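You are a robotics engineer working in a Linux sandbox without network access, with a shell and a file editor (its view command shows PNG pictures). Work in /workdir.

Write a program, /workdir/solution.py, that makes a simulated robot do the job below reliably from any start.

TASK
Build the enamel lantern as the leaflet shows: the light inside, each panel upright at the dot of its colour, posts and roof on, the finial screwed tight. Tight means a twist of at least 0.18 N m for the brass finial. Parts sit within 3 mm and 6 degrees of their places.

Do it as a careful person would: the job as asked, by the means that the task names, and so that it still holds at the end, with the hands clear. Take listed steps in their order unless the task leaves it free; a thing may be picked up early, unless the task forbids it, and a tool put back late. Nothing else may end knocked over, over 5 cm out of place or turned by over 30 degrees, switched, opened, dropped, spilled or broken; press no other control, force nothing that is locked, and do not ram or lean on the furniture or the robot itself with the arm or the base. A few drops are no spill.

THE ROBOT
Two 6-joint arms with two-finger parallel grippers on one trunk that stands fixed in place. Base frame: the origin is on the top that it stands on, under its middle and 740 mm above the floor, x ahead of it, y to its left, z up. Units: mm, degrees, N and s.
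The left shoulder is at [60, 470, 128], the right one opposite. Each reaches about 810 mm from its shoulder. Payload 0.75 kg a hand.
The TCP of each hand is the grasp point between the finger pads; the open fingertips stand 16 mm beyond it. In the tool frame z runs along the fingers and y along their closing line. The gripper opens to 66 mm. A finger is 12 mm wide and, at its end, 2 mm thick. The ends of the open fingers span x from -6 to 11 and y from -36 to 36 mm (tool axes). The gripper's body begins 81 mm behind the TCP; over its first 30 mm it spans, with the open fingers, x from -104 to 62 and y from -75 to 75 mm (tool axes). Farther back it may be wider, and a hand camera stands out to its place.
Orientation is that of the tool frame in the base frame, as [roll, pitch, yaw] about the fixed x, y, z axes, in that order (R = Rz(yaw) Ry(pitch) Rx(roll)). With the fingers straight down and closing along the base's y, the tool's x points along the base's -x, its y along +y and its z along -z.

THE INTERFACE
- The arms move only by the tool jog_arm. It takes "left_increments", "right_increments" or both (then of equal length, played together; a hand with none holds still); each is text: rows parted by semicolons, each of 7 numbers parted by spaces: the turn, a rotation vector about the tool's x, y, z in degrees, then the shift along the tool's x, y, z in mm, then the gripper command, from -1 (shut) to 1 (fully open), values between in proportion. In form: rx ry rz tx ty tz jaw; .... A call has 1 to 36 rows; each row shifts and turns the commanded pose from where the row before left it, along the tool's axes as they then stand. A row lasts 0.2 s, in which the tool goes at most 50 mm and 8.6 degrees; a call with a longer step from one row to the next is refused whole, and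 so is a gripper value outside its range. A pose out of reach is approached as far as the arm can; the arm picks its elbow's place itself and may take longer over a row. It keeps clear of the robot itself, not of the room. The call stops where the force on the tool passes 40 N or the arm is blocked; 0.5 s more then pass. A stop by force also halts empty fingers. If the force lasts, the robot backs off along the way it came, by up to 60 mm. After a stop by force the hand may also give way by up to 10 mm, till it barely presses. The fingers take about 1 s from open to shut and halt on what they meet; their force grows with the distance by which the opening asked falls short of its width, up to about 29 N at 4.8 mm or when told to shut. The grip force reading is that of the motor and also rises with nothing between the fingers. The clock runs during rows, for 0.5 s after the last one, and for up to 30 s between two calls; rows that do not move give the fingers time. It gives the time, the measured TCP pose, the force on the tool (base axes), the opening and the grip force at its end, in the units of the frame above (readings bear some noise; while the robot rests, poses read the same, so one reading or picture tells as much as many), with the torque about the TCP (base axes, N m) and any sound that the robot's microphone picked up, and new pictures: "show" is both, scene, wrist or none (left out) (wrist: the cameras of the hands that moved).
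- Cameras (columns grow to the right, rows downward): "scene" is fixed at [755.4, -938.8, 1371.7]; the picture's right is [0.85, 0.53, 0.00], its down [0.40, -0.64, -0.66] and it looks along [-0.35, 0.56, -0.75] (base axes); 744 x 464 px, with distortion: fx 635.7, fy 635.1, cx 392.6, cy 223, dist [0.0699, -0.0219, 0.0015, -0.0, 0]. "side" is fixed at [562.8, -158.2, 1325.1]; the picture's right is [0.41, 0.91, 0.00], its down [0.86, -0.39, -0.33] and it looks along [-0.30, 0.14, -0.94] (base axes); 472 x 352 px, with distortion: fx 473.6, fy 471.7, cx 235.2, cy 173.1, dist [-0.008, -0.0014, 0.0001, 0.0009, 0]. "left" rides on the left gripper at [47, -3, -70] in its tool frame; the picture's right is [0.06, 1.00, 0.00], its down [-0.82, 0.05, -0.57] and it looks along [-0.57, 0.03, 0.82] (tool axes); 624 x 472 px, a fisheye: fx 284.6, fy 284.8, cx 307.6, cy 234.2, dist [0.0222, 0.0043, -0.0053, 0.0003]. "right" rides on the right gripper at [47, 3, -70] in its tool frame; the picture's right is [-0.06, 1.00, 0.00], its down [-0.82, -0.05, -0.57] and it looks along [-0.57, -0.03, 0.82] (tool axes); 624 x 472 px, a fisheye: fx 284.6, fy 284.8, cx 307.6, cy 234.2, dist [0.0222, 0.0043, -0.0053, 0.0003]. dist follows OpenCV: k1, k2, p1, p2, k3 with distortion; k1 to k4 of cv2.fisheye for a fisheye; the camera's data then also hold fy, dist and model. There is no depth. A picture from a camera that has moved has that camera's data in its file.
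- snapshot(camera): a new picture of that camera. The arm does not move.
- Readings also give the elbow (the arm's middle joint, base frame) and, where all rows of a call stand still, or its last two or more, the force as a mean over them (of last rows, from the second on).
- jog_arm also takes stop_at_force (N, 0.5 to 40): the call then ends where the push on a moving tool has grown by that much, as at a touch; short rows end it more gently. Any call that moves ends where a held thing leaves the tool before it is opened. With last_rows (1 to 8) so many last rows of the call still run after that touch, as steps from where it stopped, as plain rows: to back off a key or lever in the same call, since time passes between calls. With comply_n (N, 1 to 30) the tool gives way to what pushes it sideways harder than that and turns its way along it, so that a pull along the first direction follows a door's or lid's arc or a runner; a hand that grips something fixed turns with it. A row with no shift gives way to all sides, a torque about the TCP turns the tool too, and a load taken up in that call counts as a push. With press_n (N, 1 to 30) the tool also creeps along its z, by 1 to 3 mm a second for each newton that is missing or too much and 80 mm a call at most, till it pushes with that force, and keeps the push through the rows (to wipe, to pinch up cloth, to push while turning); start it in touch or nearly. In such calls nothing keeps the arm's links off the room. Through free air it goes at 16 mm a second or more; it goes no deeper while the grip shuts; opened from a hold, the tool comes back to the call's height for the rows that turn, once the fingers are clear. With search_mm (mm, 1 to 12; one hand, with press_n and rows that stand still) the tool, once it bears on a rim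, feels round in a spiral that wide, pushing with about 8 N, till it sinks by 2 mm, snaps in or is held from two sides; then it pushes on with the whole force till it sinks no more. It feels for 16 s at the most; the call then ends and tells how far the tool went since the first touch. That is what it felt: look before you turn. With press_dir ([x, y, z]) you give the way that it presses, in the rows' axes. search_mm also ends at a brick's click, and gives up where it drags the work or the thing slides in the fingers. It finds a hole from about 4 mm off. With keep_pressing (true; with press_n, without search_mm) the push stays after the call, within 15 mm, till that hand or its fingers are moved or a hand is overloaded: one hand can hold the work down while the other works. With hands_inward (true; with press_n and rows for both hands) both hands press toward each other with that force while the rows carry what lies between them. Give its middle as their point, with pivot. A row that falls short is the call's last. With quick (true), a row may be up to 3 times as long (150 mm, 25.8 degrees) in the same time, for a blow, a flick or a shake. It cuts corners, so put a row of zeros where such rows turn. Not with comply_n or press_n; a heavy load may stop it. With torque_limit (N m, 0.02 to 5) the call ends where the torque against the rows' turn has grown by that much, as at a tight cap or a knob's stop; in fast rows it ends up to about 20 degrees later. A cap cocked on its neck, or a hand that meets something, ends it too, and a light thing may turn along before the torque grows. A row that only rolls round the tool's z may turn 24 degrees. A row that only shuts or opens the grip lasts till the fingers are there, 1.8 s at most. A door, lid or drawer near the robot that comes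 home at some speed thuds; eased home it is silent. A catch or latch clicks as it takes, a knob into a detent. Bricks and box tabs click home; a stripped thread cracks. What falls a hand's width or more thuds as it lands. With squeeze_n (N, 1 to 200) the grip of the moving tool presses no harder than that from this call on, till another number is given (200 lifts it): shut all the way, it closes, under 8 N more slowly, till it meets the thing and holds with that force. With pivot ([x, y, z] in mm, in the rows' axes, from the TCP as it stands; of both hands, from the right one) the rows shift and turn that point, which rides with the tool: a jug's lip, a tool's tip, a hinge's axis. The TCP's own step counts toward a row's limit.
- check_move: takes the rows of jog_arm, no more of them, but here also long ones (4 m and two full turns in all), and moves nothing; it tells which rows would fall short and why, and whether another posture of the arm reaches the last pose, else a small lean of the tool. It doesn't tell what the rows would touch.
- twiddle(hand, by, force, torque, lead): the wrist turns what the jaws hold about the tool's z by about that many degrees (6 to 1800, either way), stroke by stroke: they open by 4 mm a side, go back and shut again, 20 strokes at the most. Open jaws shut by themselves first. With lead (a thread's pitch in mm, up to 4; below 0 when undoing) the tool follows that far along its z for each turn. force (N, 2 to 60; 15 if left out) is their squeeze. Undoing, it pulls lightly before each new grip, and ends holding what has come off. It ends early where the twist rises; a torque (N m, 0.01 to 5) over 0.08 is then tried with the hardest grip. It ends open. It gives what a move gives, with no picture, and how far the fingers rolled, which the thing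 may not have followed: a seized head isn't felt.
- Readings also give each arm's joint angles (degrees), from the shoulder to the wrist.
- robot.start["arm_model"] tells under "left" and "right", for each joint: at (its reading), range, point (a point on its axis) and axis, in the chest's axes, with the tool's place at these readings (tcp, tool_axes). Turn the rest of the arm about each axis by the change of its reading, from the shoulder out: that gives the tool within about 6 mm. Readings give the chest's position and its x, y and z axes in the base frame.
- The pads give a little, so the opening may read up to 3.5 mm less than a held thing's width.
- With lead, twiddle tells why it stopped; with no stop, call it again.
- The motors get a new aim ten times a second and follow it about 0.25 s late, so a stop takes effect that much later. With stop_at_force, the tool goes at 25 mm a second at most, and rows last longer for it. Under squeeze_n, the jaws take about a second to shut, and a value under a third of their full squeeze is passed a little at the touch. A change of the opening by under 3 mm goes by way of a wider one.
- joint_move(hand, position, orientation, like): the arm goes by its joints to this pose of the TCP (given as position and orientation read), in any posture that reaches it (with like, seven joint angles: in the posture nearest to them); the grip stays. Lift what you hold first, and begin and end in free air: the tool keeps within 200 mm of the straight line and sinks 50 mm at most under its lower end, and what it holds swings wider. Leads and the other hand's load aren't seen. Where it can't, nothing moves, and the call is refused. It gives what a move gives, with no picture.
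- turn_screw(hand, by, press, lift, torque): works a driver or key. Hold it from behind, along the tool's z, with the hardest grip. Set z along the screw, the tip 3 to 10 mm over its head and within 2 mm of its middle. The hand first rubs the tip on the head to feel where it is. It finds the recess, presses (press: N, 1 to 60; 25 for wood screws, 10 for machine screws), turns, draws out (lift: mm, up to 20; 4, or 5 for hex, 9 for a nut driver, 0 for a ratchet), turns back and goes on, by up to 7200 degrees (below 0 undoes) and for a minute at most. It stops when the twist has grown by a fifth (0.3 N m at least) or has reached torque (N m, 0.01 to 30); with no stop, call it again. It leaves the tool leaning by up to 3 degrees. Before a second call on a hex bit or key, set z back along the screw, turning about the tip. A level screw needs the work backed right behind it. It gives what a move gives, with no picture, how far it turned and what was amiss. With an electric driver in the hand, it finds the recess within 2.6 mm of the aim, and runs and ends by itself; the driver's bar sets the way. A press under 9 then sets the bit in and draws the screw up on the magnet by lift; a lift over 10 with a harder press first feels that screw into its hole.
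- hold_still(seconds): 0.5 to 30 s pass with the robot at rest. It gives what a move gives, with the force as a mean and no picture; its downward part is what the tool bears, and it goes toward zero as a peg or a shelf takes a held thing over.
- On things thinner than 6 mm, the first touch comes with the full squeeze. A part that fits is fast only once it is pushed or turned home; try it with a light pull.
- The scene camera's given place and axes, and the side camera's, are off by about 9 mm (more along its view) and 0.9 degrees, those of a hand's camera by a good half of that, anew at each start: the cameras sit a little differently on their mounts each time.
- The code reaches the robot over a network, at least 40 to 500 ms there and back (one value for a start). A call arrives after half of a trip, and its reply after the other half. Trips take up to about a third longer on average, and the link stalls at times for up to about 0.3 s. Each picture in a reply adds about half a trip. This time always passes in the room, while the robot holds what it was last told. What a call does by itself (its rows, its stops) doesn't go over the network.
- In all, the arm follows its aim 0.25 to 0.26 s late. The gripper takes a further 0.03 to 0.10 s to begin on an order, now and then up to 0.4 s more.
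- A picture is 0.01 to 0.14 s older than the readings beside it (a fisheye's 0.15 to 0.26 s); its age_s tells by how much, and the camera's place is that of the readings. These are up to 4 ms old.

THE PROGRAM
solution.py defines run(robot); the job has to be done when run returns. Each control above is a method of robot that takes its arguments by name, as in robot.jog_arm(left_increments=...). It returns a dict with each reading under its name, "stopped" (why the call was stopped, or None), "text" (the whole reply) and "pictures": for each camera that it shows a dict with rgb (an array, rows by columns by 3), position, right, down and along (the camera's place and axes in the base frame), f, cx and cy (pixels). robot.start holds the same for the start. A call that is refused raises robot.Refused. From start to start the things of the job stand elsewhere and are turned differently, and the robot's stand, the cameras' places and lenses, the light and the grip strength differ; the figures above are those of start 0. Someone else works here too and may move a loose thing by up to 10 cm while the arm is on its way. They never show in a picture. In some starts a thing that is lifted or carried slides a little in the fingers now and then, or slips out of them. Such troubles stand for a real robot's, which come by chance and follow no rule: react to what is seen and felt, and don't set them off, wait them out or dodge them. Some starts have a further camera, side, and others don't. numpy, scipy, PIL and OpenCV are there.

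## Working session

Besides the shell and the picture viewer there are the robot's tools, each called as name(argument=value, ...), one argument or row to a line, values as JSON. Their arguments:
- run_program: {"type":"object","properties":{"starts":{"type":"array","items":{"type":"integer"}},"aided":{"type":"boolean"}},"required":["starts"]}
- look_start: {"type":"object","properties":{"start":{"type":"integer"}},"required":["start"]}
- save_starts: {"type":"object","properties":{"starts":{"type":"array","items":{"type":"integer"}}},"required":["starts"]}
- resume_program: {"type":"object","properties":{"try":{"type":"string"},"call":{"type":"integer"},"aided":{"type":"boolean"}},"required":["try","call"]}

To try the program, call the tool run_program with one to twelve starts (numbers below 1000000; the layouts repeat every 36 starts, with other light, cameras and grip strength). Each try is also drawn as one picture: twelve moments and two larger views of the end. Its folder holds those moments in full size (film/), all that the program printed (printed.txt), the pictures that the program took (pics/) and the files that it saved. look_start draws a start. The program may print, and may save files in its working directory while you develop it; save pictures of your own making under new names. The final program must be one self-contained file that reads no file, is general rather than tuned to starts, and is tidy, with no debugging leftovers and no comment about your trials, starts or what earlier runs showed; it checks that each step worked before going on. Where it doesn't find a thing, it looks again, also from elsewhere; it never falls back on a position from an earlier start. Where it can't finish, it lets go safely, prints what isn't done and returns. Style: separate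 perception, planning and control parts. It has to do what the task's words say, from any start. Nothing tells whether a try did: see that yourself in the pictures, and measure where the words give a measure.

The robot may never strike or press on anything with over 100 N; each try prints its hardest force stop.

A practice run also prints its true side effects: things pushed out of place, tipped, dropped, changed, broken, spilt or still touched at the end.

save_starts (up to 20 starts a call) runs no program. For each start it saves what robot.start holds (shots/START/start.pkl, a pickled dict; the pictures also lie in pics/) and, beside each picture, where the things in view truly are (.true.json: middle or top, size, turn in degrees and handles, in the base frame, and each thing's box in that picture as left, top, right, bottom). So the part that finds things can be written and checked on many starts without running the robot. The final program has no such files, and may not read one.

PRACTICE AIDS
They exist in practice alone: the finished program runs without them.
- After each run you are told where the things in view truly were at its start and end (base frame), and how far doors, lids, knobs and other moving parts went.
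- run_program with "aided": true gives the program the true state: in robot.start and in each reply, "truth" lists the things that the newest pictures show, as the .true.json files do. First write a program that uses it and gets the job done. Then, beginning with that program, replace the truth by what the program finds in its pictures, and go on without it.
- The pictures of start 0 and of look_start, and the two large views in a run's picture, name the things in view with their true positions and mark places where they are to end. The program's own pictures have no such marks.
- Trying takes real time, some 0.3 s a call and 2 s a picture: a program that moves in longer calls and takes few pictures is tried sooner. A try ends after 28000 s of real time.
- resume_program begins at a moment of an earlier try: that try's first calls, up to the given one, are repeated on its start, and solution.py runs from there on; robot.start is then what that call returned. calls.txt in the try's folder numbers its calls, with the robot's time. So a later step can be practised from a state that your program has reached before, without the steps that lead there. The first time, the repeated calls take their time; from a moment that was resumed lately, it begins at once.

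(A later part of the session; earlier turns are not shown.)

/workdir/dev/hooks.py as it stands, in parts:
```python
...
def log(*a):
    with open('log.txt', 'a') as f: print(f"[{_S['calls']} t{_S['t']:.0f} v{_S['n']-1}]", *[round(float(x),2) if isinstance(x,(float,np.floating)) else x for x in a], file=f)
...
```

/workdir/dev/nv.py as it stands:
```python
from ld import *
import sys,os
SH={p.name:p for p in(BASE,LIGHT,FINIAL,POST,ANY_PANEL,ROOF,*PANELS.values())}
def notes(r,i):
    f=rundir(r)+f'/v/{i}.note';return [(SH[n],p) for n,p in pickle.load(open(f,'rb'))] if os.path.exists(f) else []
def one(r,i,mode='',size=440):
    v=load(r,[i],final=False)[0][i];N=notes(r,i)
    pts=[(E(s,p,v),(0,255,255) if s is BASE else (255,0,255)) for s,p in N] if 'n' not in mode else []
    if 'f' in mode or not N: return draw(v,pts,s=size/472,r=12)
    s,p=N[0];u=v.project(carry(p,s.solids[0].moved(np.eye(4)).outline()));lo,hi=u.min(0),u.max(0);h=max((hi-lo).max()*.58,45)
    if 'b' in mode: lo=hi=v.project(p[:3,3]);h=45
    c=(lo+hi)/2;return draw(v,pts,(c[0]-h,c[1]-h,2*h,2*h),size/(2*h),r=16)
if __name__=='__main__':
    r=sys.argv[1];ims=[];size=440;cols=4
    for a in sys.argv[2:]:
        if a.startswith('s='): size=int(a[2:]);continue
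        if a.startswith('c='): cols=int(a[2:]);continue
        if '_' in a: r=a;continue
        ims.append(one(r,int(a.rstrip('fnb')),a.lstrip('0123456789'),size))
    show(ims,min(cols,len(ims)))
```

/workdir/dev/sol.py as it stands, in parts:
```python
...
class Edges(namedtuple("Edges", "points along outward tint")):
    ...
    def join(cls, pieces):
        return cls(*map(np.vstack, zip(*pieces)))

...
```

run_program(
  starts=[36,39,43,52,57,58],
  aided=true,
)

```text
start 36: the program ran to its end; ended at 1358 s after 314 calls; force stops 0; side effects: none; picture: runs/029_start36/film.png
truly, at the start (base frame, mm): lantern base middle [252.0, 6.0, 94.0], turned -56.0 degrees; blue crane panel middle [200.0, -280.0, 67.0], turned 90.0 degrees; teal pine panel middle [125.0, -190.0, 67.0], turned 90.0 degrees; yellow blossom panel middle [50.0, -280.0, 67.0], turned 90.0 degrees; blue crane panel middle [50.0, -190.0, 67.0], turned 90.0 degrees; teal pine panel middle [200.0, -190.0, 67.0], turned 90.0 degrees; yellow blossom panel middle [125.0, -280.0, 67.0], turned 90.0 degrees; red lantern post middle [95.0, 195.0, 63.0], turned 90.0 degrees; red lantern post middle [95.0, 255.0, 63.0], turned 90.0 degrees; red lantern post middle [95.0, 315.0, 63.0], turned 90.0 degrees; red lantern post middle [40.0, 195.0, 63.0], turned 90.0 degrees; red lantern post middle [40.0, 255.0, 63.0], turned 90.0 degrees; red lantern post middle [40.0, 315.0, 63.0], turned 90.0 degrees; cream ring light middle [326.0, -335.0, 23.0], turned 49.0 degrees; green lantern roof middle [238.0, 249.0, 34.0], turned -3.0 degrees; brass finial middle [344.0, -213.0, 20.0], turned -120.0 degrees
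truly, at the end (base frame, mm): lantern base middle [253.0, 6.0, 94.0], turned -56.0 degrees; blue crane panel middle [208.0, 29.0, 75.0], turned -116.0 degrees; teal pine panel middle [206.0, -26.0, 75.0], turned -57.0 degrees; yellow blossom panel middle [258.0, -57.0, 75.0], turned 4.0 degrees; blue crane panel middle [304.0, -19.0, 75.0], turned 63.0 degrees; teal pine panel middle [300.0, 38.0, 75.0], turned 124.0 degrees; yellow blossom panel middle [250.0, 63.0, 75.0], turned 4.0 degrees; red lantern post middle [289.0, -49.0, 83.0], turned -25.0 degrees; red lantern post middle [224.0, -53.0, 83.0], turned 49.0 degrees; red lantern post middle [188.0, 1.0, 83.0], turned 94.0 degrees; red lantern post middle [319.0, 10.0, 83.0], turned -175.0 degrees; red lantern post middle [282.0, 65.0, 83.0], turned -101.0 degrees; red lantern post middle [41.0, 315.0, 63.0], turned 91.0 degrees; cream ring light middle [253.0, 5.0, 37.0], turned -79.0 degrees; green lantern roof middle [238.0, 249.0, 34.0], turned -3.0 degrees; brass finial middle [344.0, -213.0, 20.0], turned -120.0 degrees
Trying again: the post cannot be aimed at its place.
Trying again: the post cannot be aimed at its place.
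Trying again: the base is not where it was.
Trying again: the base is not where it was.
Trying again: the base is not where it was.
Trying again: the base is not where it was.
Trying again: the base is not where it was.
The lantern is not finished: the base is not where it was.  Not done: fitting a post, fitting a roof, fitting a finial, tightening the finial.

start 39: the program ran to its end; ended at 1355 s after 318 calls; force stops 0; side effects: none; picture: runs/029_start39/film.png
truly, at the start (base frame, mm): lantern base middle [216.0, 5.0, 94.0], turned -80.0 degrees; blue crane panel middle [200.0, -280.0, 67.0], turned 90.0 degrees; teal pine panel middle [125.0, -190.0, 67.0], turned 90.0 degrees; yellow blossom panel middle [50.0, -280.0, 67.0], turned 90.0 degrees; blue crane panel middle [50.0, -190.0, 67.0], turned 90.0 degrees; teal pine panel middle [200.0, -190.0, 67.0], turned 90.0 degrees; yellow blossom panel middle [125.0, -280.0, 67.0], turned 90.0 degrees; red lantern post middle [95.0, 195.0, 63.0], turned 90.0 degrees; red lantern post middle [95.0, 255.0, 63.0], turned 90.0 degrees; red lantern post middle [95.0, 315.0, 63.0], turned 90.0 degrees; red lantern post middle [40.0, 195.0, 63.0], turned 90.0 degrees; red lantern post middle [40.0, 255.0, 63.0], turned 90.0 degrees; red lantern post middle [40.0, 315.0, 63.0], turned 90.0 degrees; cream ring light middle [324.0, -261.0, 25.0], turned -4.0 degrees; green lantern roof middle [254.0, 250.0, 34.0], turned -174.0 degrees; brass finial middle [310.0, -105.0, 12.0], turned 124.0 degrees
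truly, at the end (base frame, mm): lantern base middle [217.0, 5.0, 94.0], turned -80.0 degrees; blue crane panel middle [184.0, 44.0, 75.0], turned -140.0 degrees; teal pine panel middle [160.0, -4.0, 75.0], turned -80.0 degrees; yellow blossom panel middle [197.0, -49.0, 75.0], turned -21.0 degrees; blue crane panel middle [254.0, -39.0, 75.0], turned 40.0 degrees; teal pine panel middle [272.0, 15.0, 75.0], turned 100.0 degrees; yellow blossom panel middle [237.0, 59.0, 75.0], turned 159.0 degrees; red lantern post middle [278.0, -18.0, 83.0], turned -19.0 degrees; red lantern post middle [166.0, -37.0, 83.0], turned -139.0 degrees; red lantern post middle [154.0, 28.0, 83.0], turned 174.0 degrees; red lantern post middle [228.0, -60.0, 83.0], turned -109.0 degrees; red lantern post middle [267.0, 48.0, 83.0], turned -126.0 degrees; red lantern post middle [94.0, 299.0, 18.0], turned 77.0 degrees; cream ring light middle [216.0, 5.0, 37.0], turned 75.0 degrees; green lantern roof middle [254.0, 250.0, 34.0], turned -174.0 degrees; brass finial middle [310.0, -105.0, 12.0], turned 124.0 degrees
Trying again: the base is not where it was.
Trying again: the base is not where it was.
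Trying again: the base is not where it was.
Trying again: the base is not where it was.
Trying again: the post is not where it was.
The lantern is not finished: the post cannot be brought to its place from where it is.  Not done: fitting a post, fitting a roof, fitting a finial, tightening the finial.

start 43: the program ran to its end; ended at 1654 s after 429 calls; force stops 0; side effects: none; picture: runs/029_start43/film.png
truly, at the start (base frame, mm): lantern base middle [177.0, 24.0, 94.0], turned 100.0 degrees; blue crane panel middle [200.0, -280.0, 67.0], turned 90.0 degrees; teal pine panel middle [125.0, -190.0, 67.0], turned 90.0 degrees; yellow blossom panel middle [50.0, -280.0, 67.0], turned 90.0 degrees; blue crane panel middle [50.0, -190.0, 67.0], turned 90.0 degrees; teal pine panel middle [200.0, -190.0, 67.0], turned 90.0 degrees; yellow blossom panel middle [125.0, -280.0, 67.0], turned 90.0 degrees; red lantern post middle [95.0, 195.0, 63.0], turned 90.0 degrees; red lantern post middle [95.0, 255.0, 63.0], turned 90.0 degrees; red lantern post middle [95.0, 315.0, 63.0], turned 90.0 degrees; red lantern post middle [40.0, 195.0, 63.0], turned 90.0 degrees; red lantern post middle [40.0, 255.0, 63.0], turned 90.0 degrees; red lantern post middle [40.0, 315.0, 63.0], turned 90.0 degrees; cream ring light middle [321.0, -280.0, 25.0], turned 58.0 degrees; green lantern roof middle [243.0, 284.0, 34.0], turned 149.0 degrees; brass finial middle [273.0, -116.0, 13.0], turned -4.0 degrees
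truly, at the end (base frame, mm): lantern base middle [177.0, 24.0, 94.0], turned 100.0 degrees; teal pine panel middle [121.0, 15.0, 75.0], turned 100.0 degrees; yellow blossom panel middle [157.0, -30.0, 75.0], turned -20.0 degrees; blue crane panel middle [213.0, -20.0, 75.0], turned 40.0 degrees; teal pine panel middle [233.0, 33.0, 75.0], turned 100.0 degrees; yellow blossom panel middle [197.0, 77.0, 75.0], turned 160.0 degrees; red lantern post middle [239.0, 1.0, 83.0], turned -19.0 degrees; red lantern post middle [228.0, 66.0, 83.0], turned -5.0 degrees; red lantern post middle [115.0, 47.0, 83.0], turned 176.0 degrees; red lantern post middle [188.0, -41.0, 83.0], turned -93.0 degrees; red lantern post middle [126.0, -18.0, 83.0], turned -153.0 degrees; red lantern post middle [166.0, 89.0, 83.0], turned -48.0 degrees; cream ring light middle [177.0, 25.0, 37.0], turned -146.0 degrees; green lantern roof middle [177.0, 24.0, 152.0], turned 161.0 degrees; brass finial middle [273.0, -116.0, 13.0], turned -4.0 degrees; post peg board middle [160.0, 255.0, 13.0], turned 90.0 degrees
Trying again: the light is not in the fingers.
Trying again: the base is not where it was.
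Trying again: the base is not where it was.
Trying again: the base is not where it was.
Trying again: the post is not where it was.
Trying again: there is no free way for the left arm.
Trying again: the base is not where it was.
Trying again: the base is not where it was.
Trying again: the base is not where it was.
Trying again: the base is not where it was.
The lantern is not finished: the base is not where it was.  Not done: fitting a finial, tightening the finial.

start 52: the program ran to its end; ended at 1627 s after 400 calls; force stops 0; side effects: none; picture: runs/029_start52/film.png
truly, at the start (base frame, mm): lantern base middle [236.0, 10.0, 94.0], turned -26.0 degrees; blue crane panel middle [207.0, -269.0, 67.0], turned 89.0 degrees; teal pine panel middle [133.0, -178.0, 67.0], turned 89.0 degrees; yellow blossom panel middle [57.0, -267.0, 67.0], turned 89.0 degrees; blue crane panel middle [58.0, -177.0, 67.0], turned 89.0 degrees; teal pine panel middle [208.0, -179.0, 67.0], turned 89.0 degrees; yellow blossom panel middle [132.0, -268.0, 67.0], turned 89.0 degrees; red lantern post middle [95.0, 195.0, 63.0], turned 90.0 degrees; red lantern post middle [95.0, 255.0, 63.0], turned 90.0 degrees; red lantern post middle [95.0, 315.0, 63.0], turned 90.0 degrees; red lantern post middle [40.0, 195.0, 63.0], turned 90.0 degrees; red lantern post middle [40.0, 255.0, 63.0], turned 90.0 degrees; red lantern post middle [40.0, 315.0, 63.0], turned 90.0 degrees; cream ring light middle [256.0, -350.0, 19.0], turned 178.0 degrees; green lantern roof middle [220.0, 255.0, 34.0], turned 90.0 degrees; brass finial middle [259.0, -141.0, 30.0], turned -87.0 degrees
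truly, at the end (base frame, mm): lantern base middle [237.0, 11.0, 94.0], turned -26.0 degrees; blue crane panel middle [294.0, 16.0, 75.0], turned 94.0 degrees; teal pine panel middle [213.0, -40.0, 75.0], turned 154.0 degrees; yellow blossom panel middle [269.0, -36.0, 75.0], turned 34.0 degrees; blue crane panel middle [180.0, 8.0, 75.0], turned -85.0 degrees; teal pine panel middle [261.0, 63.0, 75.0], turned 155.0 degrees; yellow blossom panel middle [204.0, 58.0, 75.0], turned -146.0 degrees; red lantern post middle [182.0, -26.0, 83.0], turned 37.0 degrees; red lantern post middle [291.0, 48.0, 83.0], turned -11.0 degrees; red lantern post middle [177.0, 40.0, 83.0], turned -172.0 degrees; red lantern post middle [242.0, -54.0, 83.0], turned -101.0 degrees; red lantern post middle [297.0, -18.0, 83.0], turned 169.0 degrees; red lantern post middle [232.0, 77.0, 83.0], turned -40.0 degrees; cream ring light middle [237.0, 11.0, 37.0], turned -128.0 degrees; green lantern roof middle [237.0, 11.0, 152.0], turned -146.0 degrees; brass finial middle [259.0, -141.0, 30.0], turned -87.0 degrees
Trying again: the light is not where it was.
Trying again: the light is not where it was.
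Trying again: the blue panel cannot be aimed at its place.
Trying again: the base is nowhere to be seen.
Trying again: the base is nowhere to be seen.
Trying again: the blue panel cannot be aimed at its place.
Trying again: the base is nowhere to be seen.
Trying again: the base is nowhere to be seen.
Trying again: the base is not where it was.
Trying again: the base is not where it was.
Trying again: the base is not where it was.
Trying again: the base is not where it was.
Trying again: the base is not where it was.
The lantern is not finished: the base is not where it was.  Not done: fitting a finial, tightening the finial.

start 57: the program ran to its end; ended at 859 s after 209 calls; force stops 0; side effects: none; picture: runs/029_start57/film.png
truly, at the start (base frame, mm): lantern base middle [161.0, -4.0, 94.0], turned 90.0 degrees; blue crane panel middle [217.0, -261.0, 67.0], turned 89.0 degrees; teal pine panel middle [143.0, -170.0, 67.0], turned 89.0 degrees; yellow blossom panel middle [67.0, -259.0, 67.0], turned 89.0 degrees; blue crane panel middle [68.0, -169.0, 67.0], turned 89.0 degrees; teal pine panel middle [218.0, -171.0, 67.0], turned 89.0 degrees; yellow blossom panel middle [142.0, -260.0, 67.0], turned 89.0 degrees; red lantern post middle [95.0, 195.0, 63.0], turned 90.0 degrees; red lantern post middle [95.0, 255.0, 63.0], turned 90.0 degrees; red lantern post middle [95.0, 315.0, 63.0], turned 90.0 degrees; red lantern post middle [40.0, 195.0, 63.0], turned 90.0 degrees; red lantern post middle [40.0, 255.0, 63.0], turned 90.0 degrees; red lantern post middle [40.0, 315.0, 63.0], turned 90.0 degrees; cream ring light middle [316.0, -327.0, 19.0], turned 104.0 degrees; green lantern roof middle [254.0, 271.0, 34.0], turned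 -91.0 degrees; brass finial middle [314.0, -132.0, 30.0], turned 156.0 degrees
truly, at the end (base frame, mm): lantern base middle [161.0, -4.0, 94.0], turned 90.0 degrees; blue crane panel middle [133.0, 46.0, 75.0], turned -150.0 degrees; teal pine panel middle [104.0, -4.0, 75.0], turned 89.0 degrees; yellow blossom panel middle [67.0, -259.0, 67.0], turned 89.0 degrees; blue crane panel middle [185.0, -49.0, 75.0], turned 30.0 degrees; teal pine panel middle [218.0, -4.0, 75.0], turned 90.0 degrees; yellow blossom panel middle [192.0, 51.0, 75.0], turned 150.0 degrees; red lantern post middle [95.0, 195.0, 63.0], turned 90.0 degrees; red lantern post middle [95.0, 255.0, 63.0], turned 90.0 degrees; red lantern post middle [95.0, 315.0, 63.0], turned 90.0 degrees; red lantern post middle [40.0, 195.0, 63.0], turned 90.0 degrees; red lantern post middle [40.0, 255.0, 63.0], turned 90.0 degrees; red lantern post middle [40.0, 315.0, 63.0], turned 90.0 degrees; cream ring light middle [160.0, -5.0, 37.0], turned 90.0 degrees; green lantern roof middle [254.0, 271.0, 34.0], turned -91.0 degrees; brass finial middle [314.0, -132.0, 30.0], turned 156.0 degrees
Trying again: the teal panel cannot be aimed at its place.
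Trying again: the base is nowhere to be seen.
Trying again: the base is nowhere to be seen.
Trying again: the teal panel cannot be aimed at its place.
Trying again: the blue panel does not sit in its place.
Trying again: the blue panel cannot be made out.
Trying again: the blue panel is not where it was.
Trying again: the blue panel cannot be brought to its place from where it is.
The lantern is not finished: the blue panel cannot be brought to its place from where it is.  Not done: fitting a blue panel, fitting a yellow panel, fitting a post, fitting a post, fitting a post, fitting a post, fitting a post, fitting a post, fitting a roof, fitting a finial, tightening the finial.

start 58: the program ran to its end; ended at 1319 s after 311 calls; force stops 0; side effects: none; picture: runs/029_start58/film.png
truly, at the start (base frame, mm): lantern base middle [247.0, 18.0, 94.0], turned -98.0 degrees; blue crane panel middle [200.0, -280.0, 67.0], turned 90.0 degrees; teal pine panel middle [125.0, -190.0, 67.0], turned 90.0 degrees; yellow blossom panel middle [50.0, -280.0, 67.0], turned 90.0 degrees; blue crane panel middle [50.0, -190.0, 67.0], turned 90.0 degrees; teal pine panel middle [200.0, -190.0, 67.0], turned 90.0 degrees; yellow blossom panel middle [125.0, -280.0, 67.0], turned 90.0 degrees; red lantern post middle [95.0, 195.0, 63.0], turned 90.0 degrees; red lantern post middle [95.0, 255.0, 63.0], turned 90.0 degrees; red lantern post middle [95.0, 315.0, 63.0], turned 90.0 degrees; red lantern post middle [40.0, 195.0, 63.0], turned 90.0 degrees; red lantern post middle [40.0, 255.0, 63.0], turned 90.0 degrees; red lantern post middle [40.0, 315.0, 63.0], turned 90.0 degrees; cream ring light middle [326.0, -276.0, 24.0], turned -76.0 degrees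; green lantern roof middle [241.0, 280.0, 34.0], turned 17.0 degrees; brass finial middle [257.0, -124.0, 20.0], turned -111.0 degrees
truly, at the end (base frame, mm): lantern base middle [247.0, 18.0, 94.0], turned -98.0 degrees; blue crane panel middle [226.0, 72.0, 75.0], turned -158.0 degrees; teal pine panel middle [191.0, 27.0, 75.0], turned -98.0 degrees; yellow blossom panel middle [211.0, -26.0, 75.0], turned -38.0 degrees; blue crane panel middle [269.0, -36.0, 75.0], turned 22.0 degrees; teal pine panel middle [304.0, 10.0, 75.0], turned 82.0 degrees; yellow blossom panel middle [282.0, 63.0, 75.0], turned -38.0 degrees; red lantern post middle [300.0, -23.0, 83.0], turned -23.0 degrees; red lantern post middle [238.0, -47.0, 83.0], turned 52.0 degrees; red lantern post middle [186.0, -6.0, 83.0], turned -144.0 degrees; red lantern post middle [309.0, 42.0, 83.0], turned -158.0 degrees; red lantern post middle [257.0, 83.0, 83.0], turned -68.0 degrees; red lantern post middle [41.0, 315.0, 63.0], turned 93.0 degrees; cream ring light middle [247.0, 17.0, 37.0], turned 166.0 degrees; green lantern roof middle [241.0, 280.0, 34.0], turned 17.0 degrees; brass finial middle [257.0, -124.0, 20.0], turned -111.0 degrees
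Trying again: the base is not where it was.
Trying again: the base is nowhere to be seen.
Trying again: the base is not where it was.
Trying again: the base is not where it was.
The lantern is not finished: the base is not where it was.  Not done: fitting a post, fitting a roof, fitting a finial, tightening the finial.
```

```bash
cd /workdir; for r in 36 39 43 52 57 58; do echo == $r; grep -h "END\|cal " runs/029_start$r/log.txt | cut -c1-170; done; grep -n "MISHAP" runs/029_start36/log.txt | head -3; grep -B22 -m1 "MISHAP" runs/029_start36/log.txt | cut -c1-150
```

```text
== 36
[26 t97 v25] cal [1.55 3.5  1.68 1.02 1.16 0.95 2.91 1.18 1.87 1.66 2.06 2.23] [ -0.    -0.     4.26 251.56  11.24  -0.  ]
[314 t1358 v200] END real 1588 cpu 77
== 39
[26 t95 v25] cal [0.99 0.88 0.9  0.77 1.19 0.76 1.25 1.28 0.88 1.06 1.07 2.57] [ -0.     0.    39.87 213.06   5.88  -0.  ]
[318 t1355 v205] END real 1508 cpu 83
== 43
[26 t91 v25] cal [1.42 0.86 1.33 0.99 2.01 2.21 3.7  3.07 6.16 4.3  1.41 6.88] [  0.    -0.    40.31 176.12  27.28   0.  ]
[429 t1654 v267] END real 1740 cpu 98
== 52
[26 t88 v25] cal [0.66 1.   0.5  1.42 1.03 1.23 5.4  4.55 5.91 5.91 3.71 3.17] [  0.     0.    35.16 231.9   11.39  -0.  ]
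[400 t1627 v276] END real 1758 cpu 102
== 57
[26 t96 v25] cal [1.46 1.53 0.71 0.89 1.92 0.95 1.62 1.65 1.17 1.83 1.02 1.56] [  0.     0.    29.68 163.02  -5.74  -0.  ]
[209 t859 v150] END real 1080 cpu 56
== 58
[26 t102 v25] cal [1.36 0.92 1.68 1.54 0.71 1.06 1.18 0.95 1.6  1.04 1.15 1.78] [  0.     0.    21.45 248.06  18.08  -0.  ]
[311 t1319 v184] END real 1445 cpu 73
333:[193 t827 v131] MISHAP the post cannot be aimed at its place
364:[205 t900 v142] MISHAP the post cannot be aimed at its place
400:[219 t977 v154] MISHAP the base is not where it was
[187 t786 v125]    seen [-2.47 -0.63 26.03]
[188 t793 v125] LEANS {90: 0, 150: 6, 30: 0, 210: 0, 330: 0, 270: 6}
[188 t793 v126]   wider 0.44 0.24 0.41 0.4 [ 1.05  4.28  0.07 -9.    2.2  -0.47]
[188 t793 v126]   held 14.3 0.41 0.4 [52.6   0.59 96.85] [ 1.02  4.02 -0.55]
[188 t793 v126]   base 0.7 51.93 [-0.22 -0.22 -0.33  0.88 -0.58 -0.63]
[188 t793 v126]    seen [ 2.73  9.86 30.69]
[189 t800 v126] LEANS {90: 0, 150: -8, 30: 0, 210: 0, 330: 0, 270: 6}
[189 t800 v127]   held 14.3 0.52 0.49 [51.99  0.21 97.51] [ 0.4   0.38 -0.24]
[189 t800 v127]   base 0.7 48.49 [ 0.31 -0.05  0.58 -0.74  0.49  0.9 ]
[189 t800 v127]    seen [ 3.66  0.99 27.1 ]
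[190 t806 v128]   held 14.3 0.58 0.54 [51.95 -0.27 97.39] [0.3  0.07 0.12]
[190 t806 v128]   base 0.67 46.35 [ 0.11  0.06  0.05 -0.19  0.18 -0.33]
[190 t806 v128]    seen [ 2.35 -0.42 29.2 ]
[191 t813 v129]   held 14.3 0.57 0.54 [51.94 -0.33 97.33] [0.07 0.06 0.05]
[191 t813 v129]   base 0.55 44.75 [-0.1   0.39 -0.19  0.08  0.2   0.55]
[191 t813 v129]    seen [ 3.1   0.61 28.09]
[192 t820 v130]   held 14.4 0.53 0.51 [52.04 -0.62 97.17] [ 0.13 -0.02  0.09]
[192 t820 v130]   base 0.64 45.35 [ 0.2  -0.35  0.16  0.05 -0.17  0.21]
[192 t820 v130]    seen [ 2.33 -0.12 28.42]
[193 t827 v131]   held 14.4 0.63 0.56 [52.47 -1.38 96.63] [ 0.38 -0.18  0.24]
[193 t827 v131]   base 0.54 44.74 [-0.13  0.44 -0.18  0.17  0.15 -0.37]
[193 t827 v131]    seen [ 2.47  0.4  28.06]
[193 t827 v131] MISHAP the post cannot be aimed at its place
```

```bash
cd /workdir; cat > dev/sm.py <<'E'
import sys,re,glob
def nums(s): return [float(x) for x in re.findall(r'-?\d+\.?\d*',s)]
for r in sys.argv[1:]:
  for d in sorted(glob.glob('/workdir/runs/'+r)):
    print('==',d.split('/')[-1]);cur='';shares=[]
    def flush():
        global cur,shares
        if cur: print(cur+(f' b{min(s for s,_ in shares):.2f}/{min(u for _,u in shares):.0f}' if shares else ''))
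        cur='';shares=[]
    for l in open(d+'/log.txt'):
        m=re.match(r'\[(\d+) t(\d+) v(-?\d+)\] +(\S+) ?(.*)',l)
        if not m: continue
        c,t,v,k,rest=m.groups()
        if k=='MARK': flush()
        elif k=='pick': cur+=f'{c} v{v} {rest.split()[0][:4]} '+'/'.join(f'{x:.2f}'[1:] if 0<=x<1 else f'{x:.1f}' for x in nums(rest)[:2])
        elif k=='insert': cur+=' '+[w for w in rest.split() if w in('left','right')][0][0].upper()+f'{nums(rest)[-1]:.0f}'
        elif k=='seen': n=nums(rest);cur+=f' ({n[0]:.1f},{n[1]:.1f})'
        elif k=='tried': cur+=f' T{nums(rest)[2]:.0f}'
        elif k=='home': cur+=f' H{nums(rest)[2]:.1f}'
        elif k=='RELEASED': cur+=' R'+'/'.join(f'{x:.2f}' for x in nums(rest)[:2])
        elif k=='wider': cur+=' w'
        elif k in('base','roof'): shares.append(nums(rest)[:2])
        elif k=='leans': cur+=f' [{c} v{v} leans '+' '.join(f'{float(b):.0f}' for a,b,s in re.findall(r'\((\d+), (-?[\d.]+), (-?[\d.]+)\)',rest))+']'
        elif k=='MISHAP': cur+=f' !!{c} v{v} {rest}';flush()
        elif k in('STOPPED','EXC','staging','END','twist'): cur+=f' <{k} {rest[:40].strip()}>'
    flush()
E
python3 dev/sm.py 029_start36 029_start57 | cut -c1-260
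```

```text
== 029_start36
32 v29 ligh .88/1.2 R50 (0.2,1.9) (1.1,0.7) (0.4,0.0) T163 (3.0,0.6) H-0.5 R0.70/0.85 b0.64/165
45 v36 yell .57/.98 R8 (1.2,0.3) (1.0,1.8) (1.1,0.1) (-0.2,-0.8) T3 (-0.1,1.0) H1.5 R0.69/1.00 b0.86/228
58 v44 blue .49/.67 R8 (-3.6,-2.1) (1.9,-0.3) (-0.6,-0.8) (1.8,1.1) (0.5,-0.8) T2 (-0.4,-0.8) H1.9 R0.65/0.81 b0.82/162
72 v53 teal .74/.76 R10 (2.8,-1.5) (-0.4,0.9) (-1.6,-0.2) (-0.1,0.5) T4 (0.0,0.4) H1.2 R0.58/0.74 b0.83/115
85 v61 teal .28/.64 R8 (-4.8,1.9) (3.5,-2.4) (-1.7,-1.1) (0.0,0.4) T5 (0.1,0.7) H1.4 R0.42/0.65 b0.86/161
98 v69 blue .58/.68 R8 (-3.8,-0.4) (-1.9,0.9) (0.9,0.3) (-2.3,-0.9) (0.6,0.2) T1 (0.0,-0.5) H-1.9 R0.52/0.75 b0.86/153
112 v78 yell .69/.96 R8 (-0.7,-0.7) (-1.1,-3.9) (-0.6,0.8) (0.4,0.7) T3 (-0.7,0.7) H1.1 R0.53/1.00 b0.80/111
 [126 v88 leans 0 -0 0 0 0 -0]129 v89 post .85/.70 L25 (16.2,-2.5) (6.3,1.9) (0.3,-0.8) (-0.5,-0.7) T15 (-2.2,1.2) H7.9 R0.78/0.45 b0.65/77
142 v97 post .85/.69 L25 (17.9,2.1) (0.7,-0.9) (2.8,-1.7) (-0.5,0.1) T17 (-0.5,-1.6) H11.1 R0.60/0.63 b0.74/62
155 v105 post .82/.71 L25 (13.4,0.8) (6.6,1.1) (0.1,0.7) (-1.4,0.4) (0.5,-0.4) T18 (-0.1,1.3) H13.5 R0.59/0.50 b0.68/64
169 v114 post .82/.69 L25 (14.9,-0.1) (6.8,0.4) (-0.1,-0.6) T16 (0.1,-0.4) H13.0 R0.79/0.64 b0.68/49
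181 v121 post .73/.68 L35 (16.3,-1.7) (5.5,-1.2) (-2.5,-0.6) w (2.7,9.9) (3.7,1.0) (2.4,-0.4) (3.1,0.6) (2.3,-0.1) (2.5,0.4) !!193 v131 the post cannot be aimed at its place b0.54/45
 L31 (13.5,-3.6) (4.7,0.7) (3.0,0.7) (3.3,0.3) (3.1,-0.3) (1.0,-1.7) (3.5,1.7) (2.7,0.2) (2.4,0.4) !!205 v142 the post cannot be aimed at its place b0.54/45
 L30 (14.3,-2.6) (5.7,0.5) (4.2,2.3) (2.9,-0.1) (3.2,0.7) (3.2,0.8) (2.0,-0.3) (2.0,-0.2) (1.6,0.1) T17 !!219 v154 the base is not where it was b0.46/30
231 v158 post .74/.62 L35 (15.4,-1.5) (3.7,-1.6) (-0.3,1.2) (-0.1,-0.6) T17 (0.4,0.1) H13.5 R0.81/0.68 b0.57/27
244 v166 post .80/.77 L35 (12.4,-1.9) !!249 v169 the base is not where it was b0.47/25
 L36 (14.1,0.4) (8.9,1.8) (0.1,0.1) T16 !!257 v175 the base is not where it was b0.50/11
 L36 (13.3,-0.4) (8.4,2.6) (-0.9,-1.1) (-0.0,-0.4) T16 !!266 v182 the base is not where it was b0.55/11
278 v186 post .78/.74 L35 (13.7,-0.1) (7.6,3.9) (0.1,0.8) (-0.8,0.3) T17 !!287 v192 the base is not where it was b0.55/12
300 v196 post .79/.74 L35 (14.4,1.5) !!305 v199 the base is not where it was b0.48/26
 <END real 1588 cpu 77>
== 029_start57
32 v29 ligh .81/1.1 R48 (1.4,1.9) (1.2,0.7) (0.5,-0.2) T162 (-1.0,2.0) H-0.1 R0.68/0.72 b0.74/179
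45 v36 yell .69/.82 R0 (-0.8,5.6) (1.0,-0.9) (1.1,0.3) (-0.5,0.6) T6 (-0.4,0.7) H2.5 R0.81/0.93 b0.80/213
58 v44 blue .74/.79 R0 (-0.1,-0.3) (0.2,-1.3) (-2.0,0.9) (1.6,-0.3) (0.4,1.3) (-0.1,0.5) T1 (-0.6,-0.5) H-0.6 R0.68/0.69 b0.79/175
73 v54 teal .39/.62 R8 (4.0,0.9) (-1.5,0.1) (-1.5,-0.7) (-1.2,-0.5) (1.8,1.0) (-1.1,-0.9) (1.5,0.5) (-1.6,0.4) !!84 v63 the teal panel cannot be aimed at its place b0.82/211
 !!89 v67 the base is nowhere to be seen
 !!93 v71 the base is nowhere to be seen
104 v75 teal .40/.66 R8 (3.5,1.4) (-1.7,0.5) (-1.2,0.4) (0.8,0.5) (-1.3,0.2) (1.4,0.7) (-1.2,-0.8) (1.5,1.1) !!115 v84 the teal panel cannot be aimed at its place b0.83/218
127 v88 teal .37/.62 R8 (1.9,-0.8) (-1.8,2.0) (0.6,1.1) (-1.5,-0.2) (1.1,-0.1) (-1.7,0.4) (1.3,0.2) T3 (0.7,0.9) H0.6 R0.55/0.68 b0.84/216
143 v99 teal .76/.73 R11 (-1.9,-0.4) (0.4,-0.5) (0.5,-0.5) T3 (-0.4,-0.4) H-0.9 R0.61/0.56 b0.76/179
155 v106 blue .63/.63 R8 (0.7,2.9) (-3.3,-3.7) (-1.4,-0.3) (1.6,0.2) (-1.5,0.4) (-1.6,-1.7) (2.4,0.5) (-1.3,-0.8) T4 (0.2,-0.5) H1.9 R0.07/-0.14 !!170 v117 the blue panel does not sit in its place b0.75/171
 !!192 v137 the blue panel cannot be made out
200 v143 blue .10/.32 !!200 v143 the blue panel is not where it was
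 !!206 v148 the blue panel cannot be brought to its place from where it is
 !!208 v150 the blue panel cannot be brought to its place from where it is
 <END real 1080 cpu 56>
```

```bash
cd /workdir; python3 dev/sm.py 029_start39 029_start43 029_start52 029_start58 | sed 's/ (\([-0-9.]*\),\([-0-9.]*\))/ \1,\2/g' | cut -c1-230 | grep -v '^[0-9]* v[0-9]* \(yell\|blue\|teal\|post\).*R0\.[3-9][0-9]/[01]\.[0-9]* b0\.[6-9]'; grep -n "def aim\|def insert\|def hover" -A32 dev/src_0/80*.py | head -90
```

```text
== 029_start39
41 v38 ligh .74/1.1 R48 2.5,-1.2 -0.7,0.8 1.2,0.2 0.9,-1.6 -0.5,-0.3 T167 -0.4,0.6 0.2,0.2 T168 0.7,1.2 T168 -2.2,-0.5 -1.9,-2.0 -0.5,-2.2 T168 -0.6,2.1 T167 1.3,-1.8 -0.3,-0.9 0.2,-3.0 0.6,0.1 -0.2,-2.4 T168 -0.6,-0.0 -2.6,0.4 T1
144 v99 blue .63/.69 R8 3.2,1.5 -6.0,-2.0 1.0,-0.6 0.9,0.8 -1.7,-1.7 1.4,0.6 -1.5,0.2 1.2,0.1 T3 -0.3,0.6 H1.9 R0.12/0.98 b0.71/162
 [174 v120 leans 0 -0 4 0 -7 0] [193 v125 leans 0 -0 -0 -0 0 0]196 v126 post .83/.62 L25 !!200 v128 the base is not where it was b0.50/60
 L25 11.3,4.8 8.8,-5.1 0.1,-1.3 -1.9,1.8 1.9,-1.8 -0.9,-0.3 -0.1,-0.5 T15 -1.0,-0.3 H12.5 R0.69/0.39 b0.54/46
275 v179 post .77/.85 L36 15.7,0.7 5.4,-7.0 1.2,1.7 -0.6,0.4 T17 !!284 v185 the base is not where it was b0.55/18
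 L35 14.0,4.5 4.0,-7.9 -0.4,0.9 0.1,-0.8 T23 !!294 v192 the base is not where it was b0.57/25
 L35 14.3,5.0 !!299 v196 the base is not where it was b0.49/30
311 v200 post .00/-0.1 !!311 v200 the post is not where it was
 !!317 v205 the post cannot be brought to its place from where it is
 <END real 1508 cpu 83>
== 029_start43
32 v29 ligh .76/1.2 !!37 v29 the light is not in the fingers
48 v38 ligh .51/.92 R49 -2.5,1.7 -0.5,-0.1 T164 -0.9,2.2 H-0.8 R0.64/0.70 b0.75/205
 [139 v94 leans -7 -0 0 -0 0 -0] [150 v98 leans 0 -0 0 -0 0 -0]153 v99 post .85/.68 L26 14.1,-1.5 8.4,-0.6 0.5,0.4 0.2,-0.1 T18 0.6,1.0 H12.3 R0.93/0.67 b0.58/65
179 v114 post .82/.75 L25 13.7,-1.5 3.0,1.5 1.1,0.1 -1.0,1.1 w 0.1,0.2 T17 w -0.8,0.5 H12.2 R0.64/0.55 b0.57/53
193 v123 post .81/.64 L25 14.7,2.5 4.7,-0.9 -0.4,-0.5 T17 -0.2,-0.6 H12.2 R0.69/0.61 b0.52/46
219 v139 post .79/.75 L35 13.8,2.2 7.3,-4.2 0.5,-1.2 0.1,-0.2 T23 7.3,-1.5 1.3,-0.1 0.3,1.4 0.3,0.1 T25 6.3,-0.0 2.5,1.7 1.7,2.3 -0.1,0.5 1.1,2.3 T16 !!241 v154 the base is not where it was b0.55/21
 L34 12.2,1.4 4.6,-5.6 0.9,2.6 0.4,1.5 -0.8,-2.1 0.4,3.0 0.5,1.0 T16 !!255 v166 the base is not where it was b0.52/22
 L34 12.8,3.1 4.8,-5.3 0.2,1.1 -0.4,-0.6 T16 !!266 v175 the base is not where it was b0.53/22
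279 v179 post .00/-0.1 !!279 v179 the post is not where it was
 [315 v200 leans 1 -0 0 -7 0 7] !!323 v201 there is no free way for the left arm b0.66/67
 [328 v206 leans 1 -0 0 0 0 7] [339 v210 leans 2 -0 0 0 0 -1] [350 v214 leans -7 -0 0 0 0 -0] [361 v218 leans -7 -0 0 0 0 -0] [372 v222 leans 1 -0 0 -0 0 -0]376 v224 roof 1.6/.98 L0 -1.7,-0.5 -0.0,0.3 T46 0.1,-0.2 H1.5 R1.53/0.98 
 [392 v235 leans 0 -0 0 0 0 -0] !!392 v235 the base is not where it was b0.44/9
 [401 v243 leans 0 -0 0 0 0 -0] !!401 v243 the base is not where it was b0.41/7
 [410 v251 leans 0 -0 0 0 0 -0] !!410 v251 the base is not where it was b0.46/8
 [419 v259 leans 0 -0 0 0 0 -0] !!419 v259 the base is not where it was b0.55/11
 [428 v267 leans 0 -0 0 0 0 -0] !!428 v267 the base is not where it was b0.46/10
 <END real 1740 cpu 98>
== 029_start52
32 v29 ligh .23/.56 !!32 v29 the light is not where it was
43 v38 ligh .24/.52 !!43 v38 the light is not where it was
54 v47 ligh .25/.57 R49 5.0,-5.2 1.4,1.2 0.1,2.0 -0.5,-2.3 0.4,0.5 T162 3.9,0.6 H-0.8 R0.74/0.86 b0.61/148
98 v75 blue .66/.73 R0 1.7,1.9 -1.1,-0.1 1.9,0.1 -2.7,-0.2 1.9,-0.4 -1.6,0.8 1.8,0.2 -0.6,1.4 !!109 v84 the blue panel cannot be aimed at its place b0.82/206
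 !!114 v88 the base is nowhere to be seen
 !!118 v92 the base is nowhere to be seen
144 v105 blue .70/.71 R0 0.2,-1.1 1.6,0.5 -1.9,-1.4 0.7,1.1 -1.8,-1.2 3.0,0.0 -1.8,-0.0 1.1,1.7 !!155 v114 the blue panel cannot be aimed at its place b0.82/154
 !!160 v118 the base is nowhere to be seen
 !!164 v122 the base is nowhere to be seen
 [219 v156 leans 0 0 0 -0 3 -0] [230 v160 leans 0 0 1 -0 -2 -1] [241 v164 leans 0 0 1 -0 1 -0]244 v165 post .82/.74 L26 14.1,1.1 7.0,0.9 -0.9,0.5 -0.8,-0.5 T18 -0.7,0.2 H14.2 R0.91/0.69 b0.59/80
311 v207 post .79/.73 L35 15.6,2.8 6.9,-2.7 0.9,2.1 -0.0,0.8 T18 !!320 v213 the base is not where it was b0.66/21
 L35 18.8,3.4 7.1,-0.6 1.5,1.4 -0.5,-1.8 0.3,0.6 T17 -1.0,-4.0 H11.4 R0.80/0.95 b0.60/29
 [335 v225 leans -0 0 0 0 0 -0]339 v227 roof 1.4/.98 w L15 w 0.5,-4.1 w 1.2,2.5 w 0.9,-0.3 w -3.3,-3.9 w 0.1,1.0 T54 3.8,1.8 -0.1,1.0 0.9,0.0 T46 0.5,-1.4 H1.6 R1.20/0.91 b0.74/86
 [363 v244 leans 0 0 0 0 0 0] !!363 v244 the base is not where it was b0.46/8
 [372 v252 leans 0 0 0 0 0 0] !!372 v252 the base is not where it was b0.42/7
 [381 v260 leans 0 0 0 0 0 0] !!381 v260 the base is not where it was b0.45/9
 [390 v268 leans 0 0 0 0 0 0] !!390 v268 the base is not where it was b0.45/9
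 [399 v276 leans 0 0 0 0 0 0] !!399 v276 the base is not where it was b0.43/9
 <END real 1758 cpu 102>
== 029_start58
32 v29 ligh .77/1.2 R49 -1.9,-1.1 3.0,-0.5 -0.8,0.4 0.9,-0.9 -1.1,1.1 -0.1,-0.8 T163 2.3,-0.2 H-0.4 R0.68/0.69 b0.68/171
78 v57 teal .70/.75 R1 1.9,0.8 -4.1,1.2 0.3,0.2 T3 -0.4,-0.5 H2.0 R0.18/0.54 b0.79/139
102 v71 blue .65/.65 R8 -1.6,-0.1 -2.5,-2.1 0.2,-0.5 T4 0.4,-0.0 H0.2 R0.08/0.50 b0.71/126
 [130 v90 leans 0 -0 -7 -7 -7 0] [159 v96 leans 0 -0 0 0 0 0]162 v97 post .85/.73 L25 14.8,-2.4 7.2,1.4 -1.4,0.4 0.1,0.0 0.3,-0.4 -1.9,0.7 1.2,-0.2 -0.6,1.1 T16 0.9,-0.8 H11.3 R0.84/0.71 b0.63/77
231 v141 post .79/.74 L35 12.9,-2.7 6.9,1.0 0.0,1.3 -1.0,0.6 1.0,1.2 -1.1,0.2 T18 !!242 v149 the base is not where it was b0.61/17
 !!247 v153 the base is nowhere to be seen
 L35 12.3,-2.1 5.9,1.5 1.4,-0.3 -1.2,0.8 -0.6,-0.4 T16 !!256 v161 the base is not where it was b0.67/20
269 v165 post .78/.74 L35 12.3,-3.7 4.2,4.9 1.9,-2.7 1.2,1.0 -0.9,0.8 -0.1,-0.4 T17 !!280 v173 the base is not where it was b0.59/19
292 v177 post .78/.75 L35 13.9,-3.8 5.0,3.4 1.8,-1.7 -0.7,0.1 T16 !!301 v183 the base is not where it was b0.59/18
 <END real 1445 cpu 73>
```

```bash
cd /workdir/dev; python3 nv.py 029_start36 154f 175f 199f 029_start39 128f 185f 196f 029_start43 229f 231f 233f s=380 c=3; grep -n "def " src_0/*.py | grep -i "aim\|insert\|hover\|seat\|fit" | head
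```

```text
src_0/40_perception.py:117:def fit_edges(shape, guess, views, spread, reaches=WIDE, blockers=(), pivot=None, prior=None, masked=True):
src_0/40_perception.py:300:def fit_part(part, guess, views, blockers, slop=None, reaches=WIDE):
src_0/40_perception.py:416:def calibrate_arms(arms, views, fits):
src_0/50_planning.py:194:    def fitted(self, part=None):
src_0/80_fitting.py:4:    def __init__(self, hand, world):
src_0/80_fitting.py:8:    def router(self):
src_0/80_fitting.py:14:    def pick(self, thing, hold):
src_0/80_fitting.py:36:    def check_grip(self):
src_0/80_fitting.py:41:    def see_load(self, view):
src_0/80_fitting.py:53:    def see_base(self, view):
```

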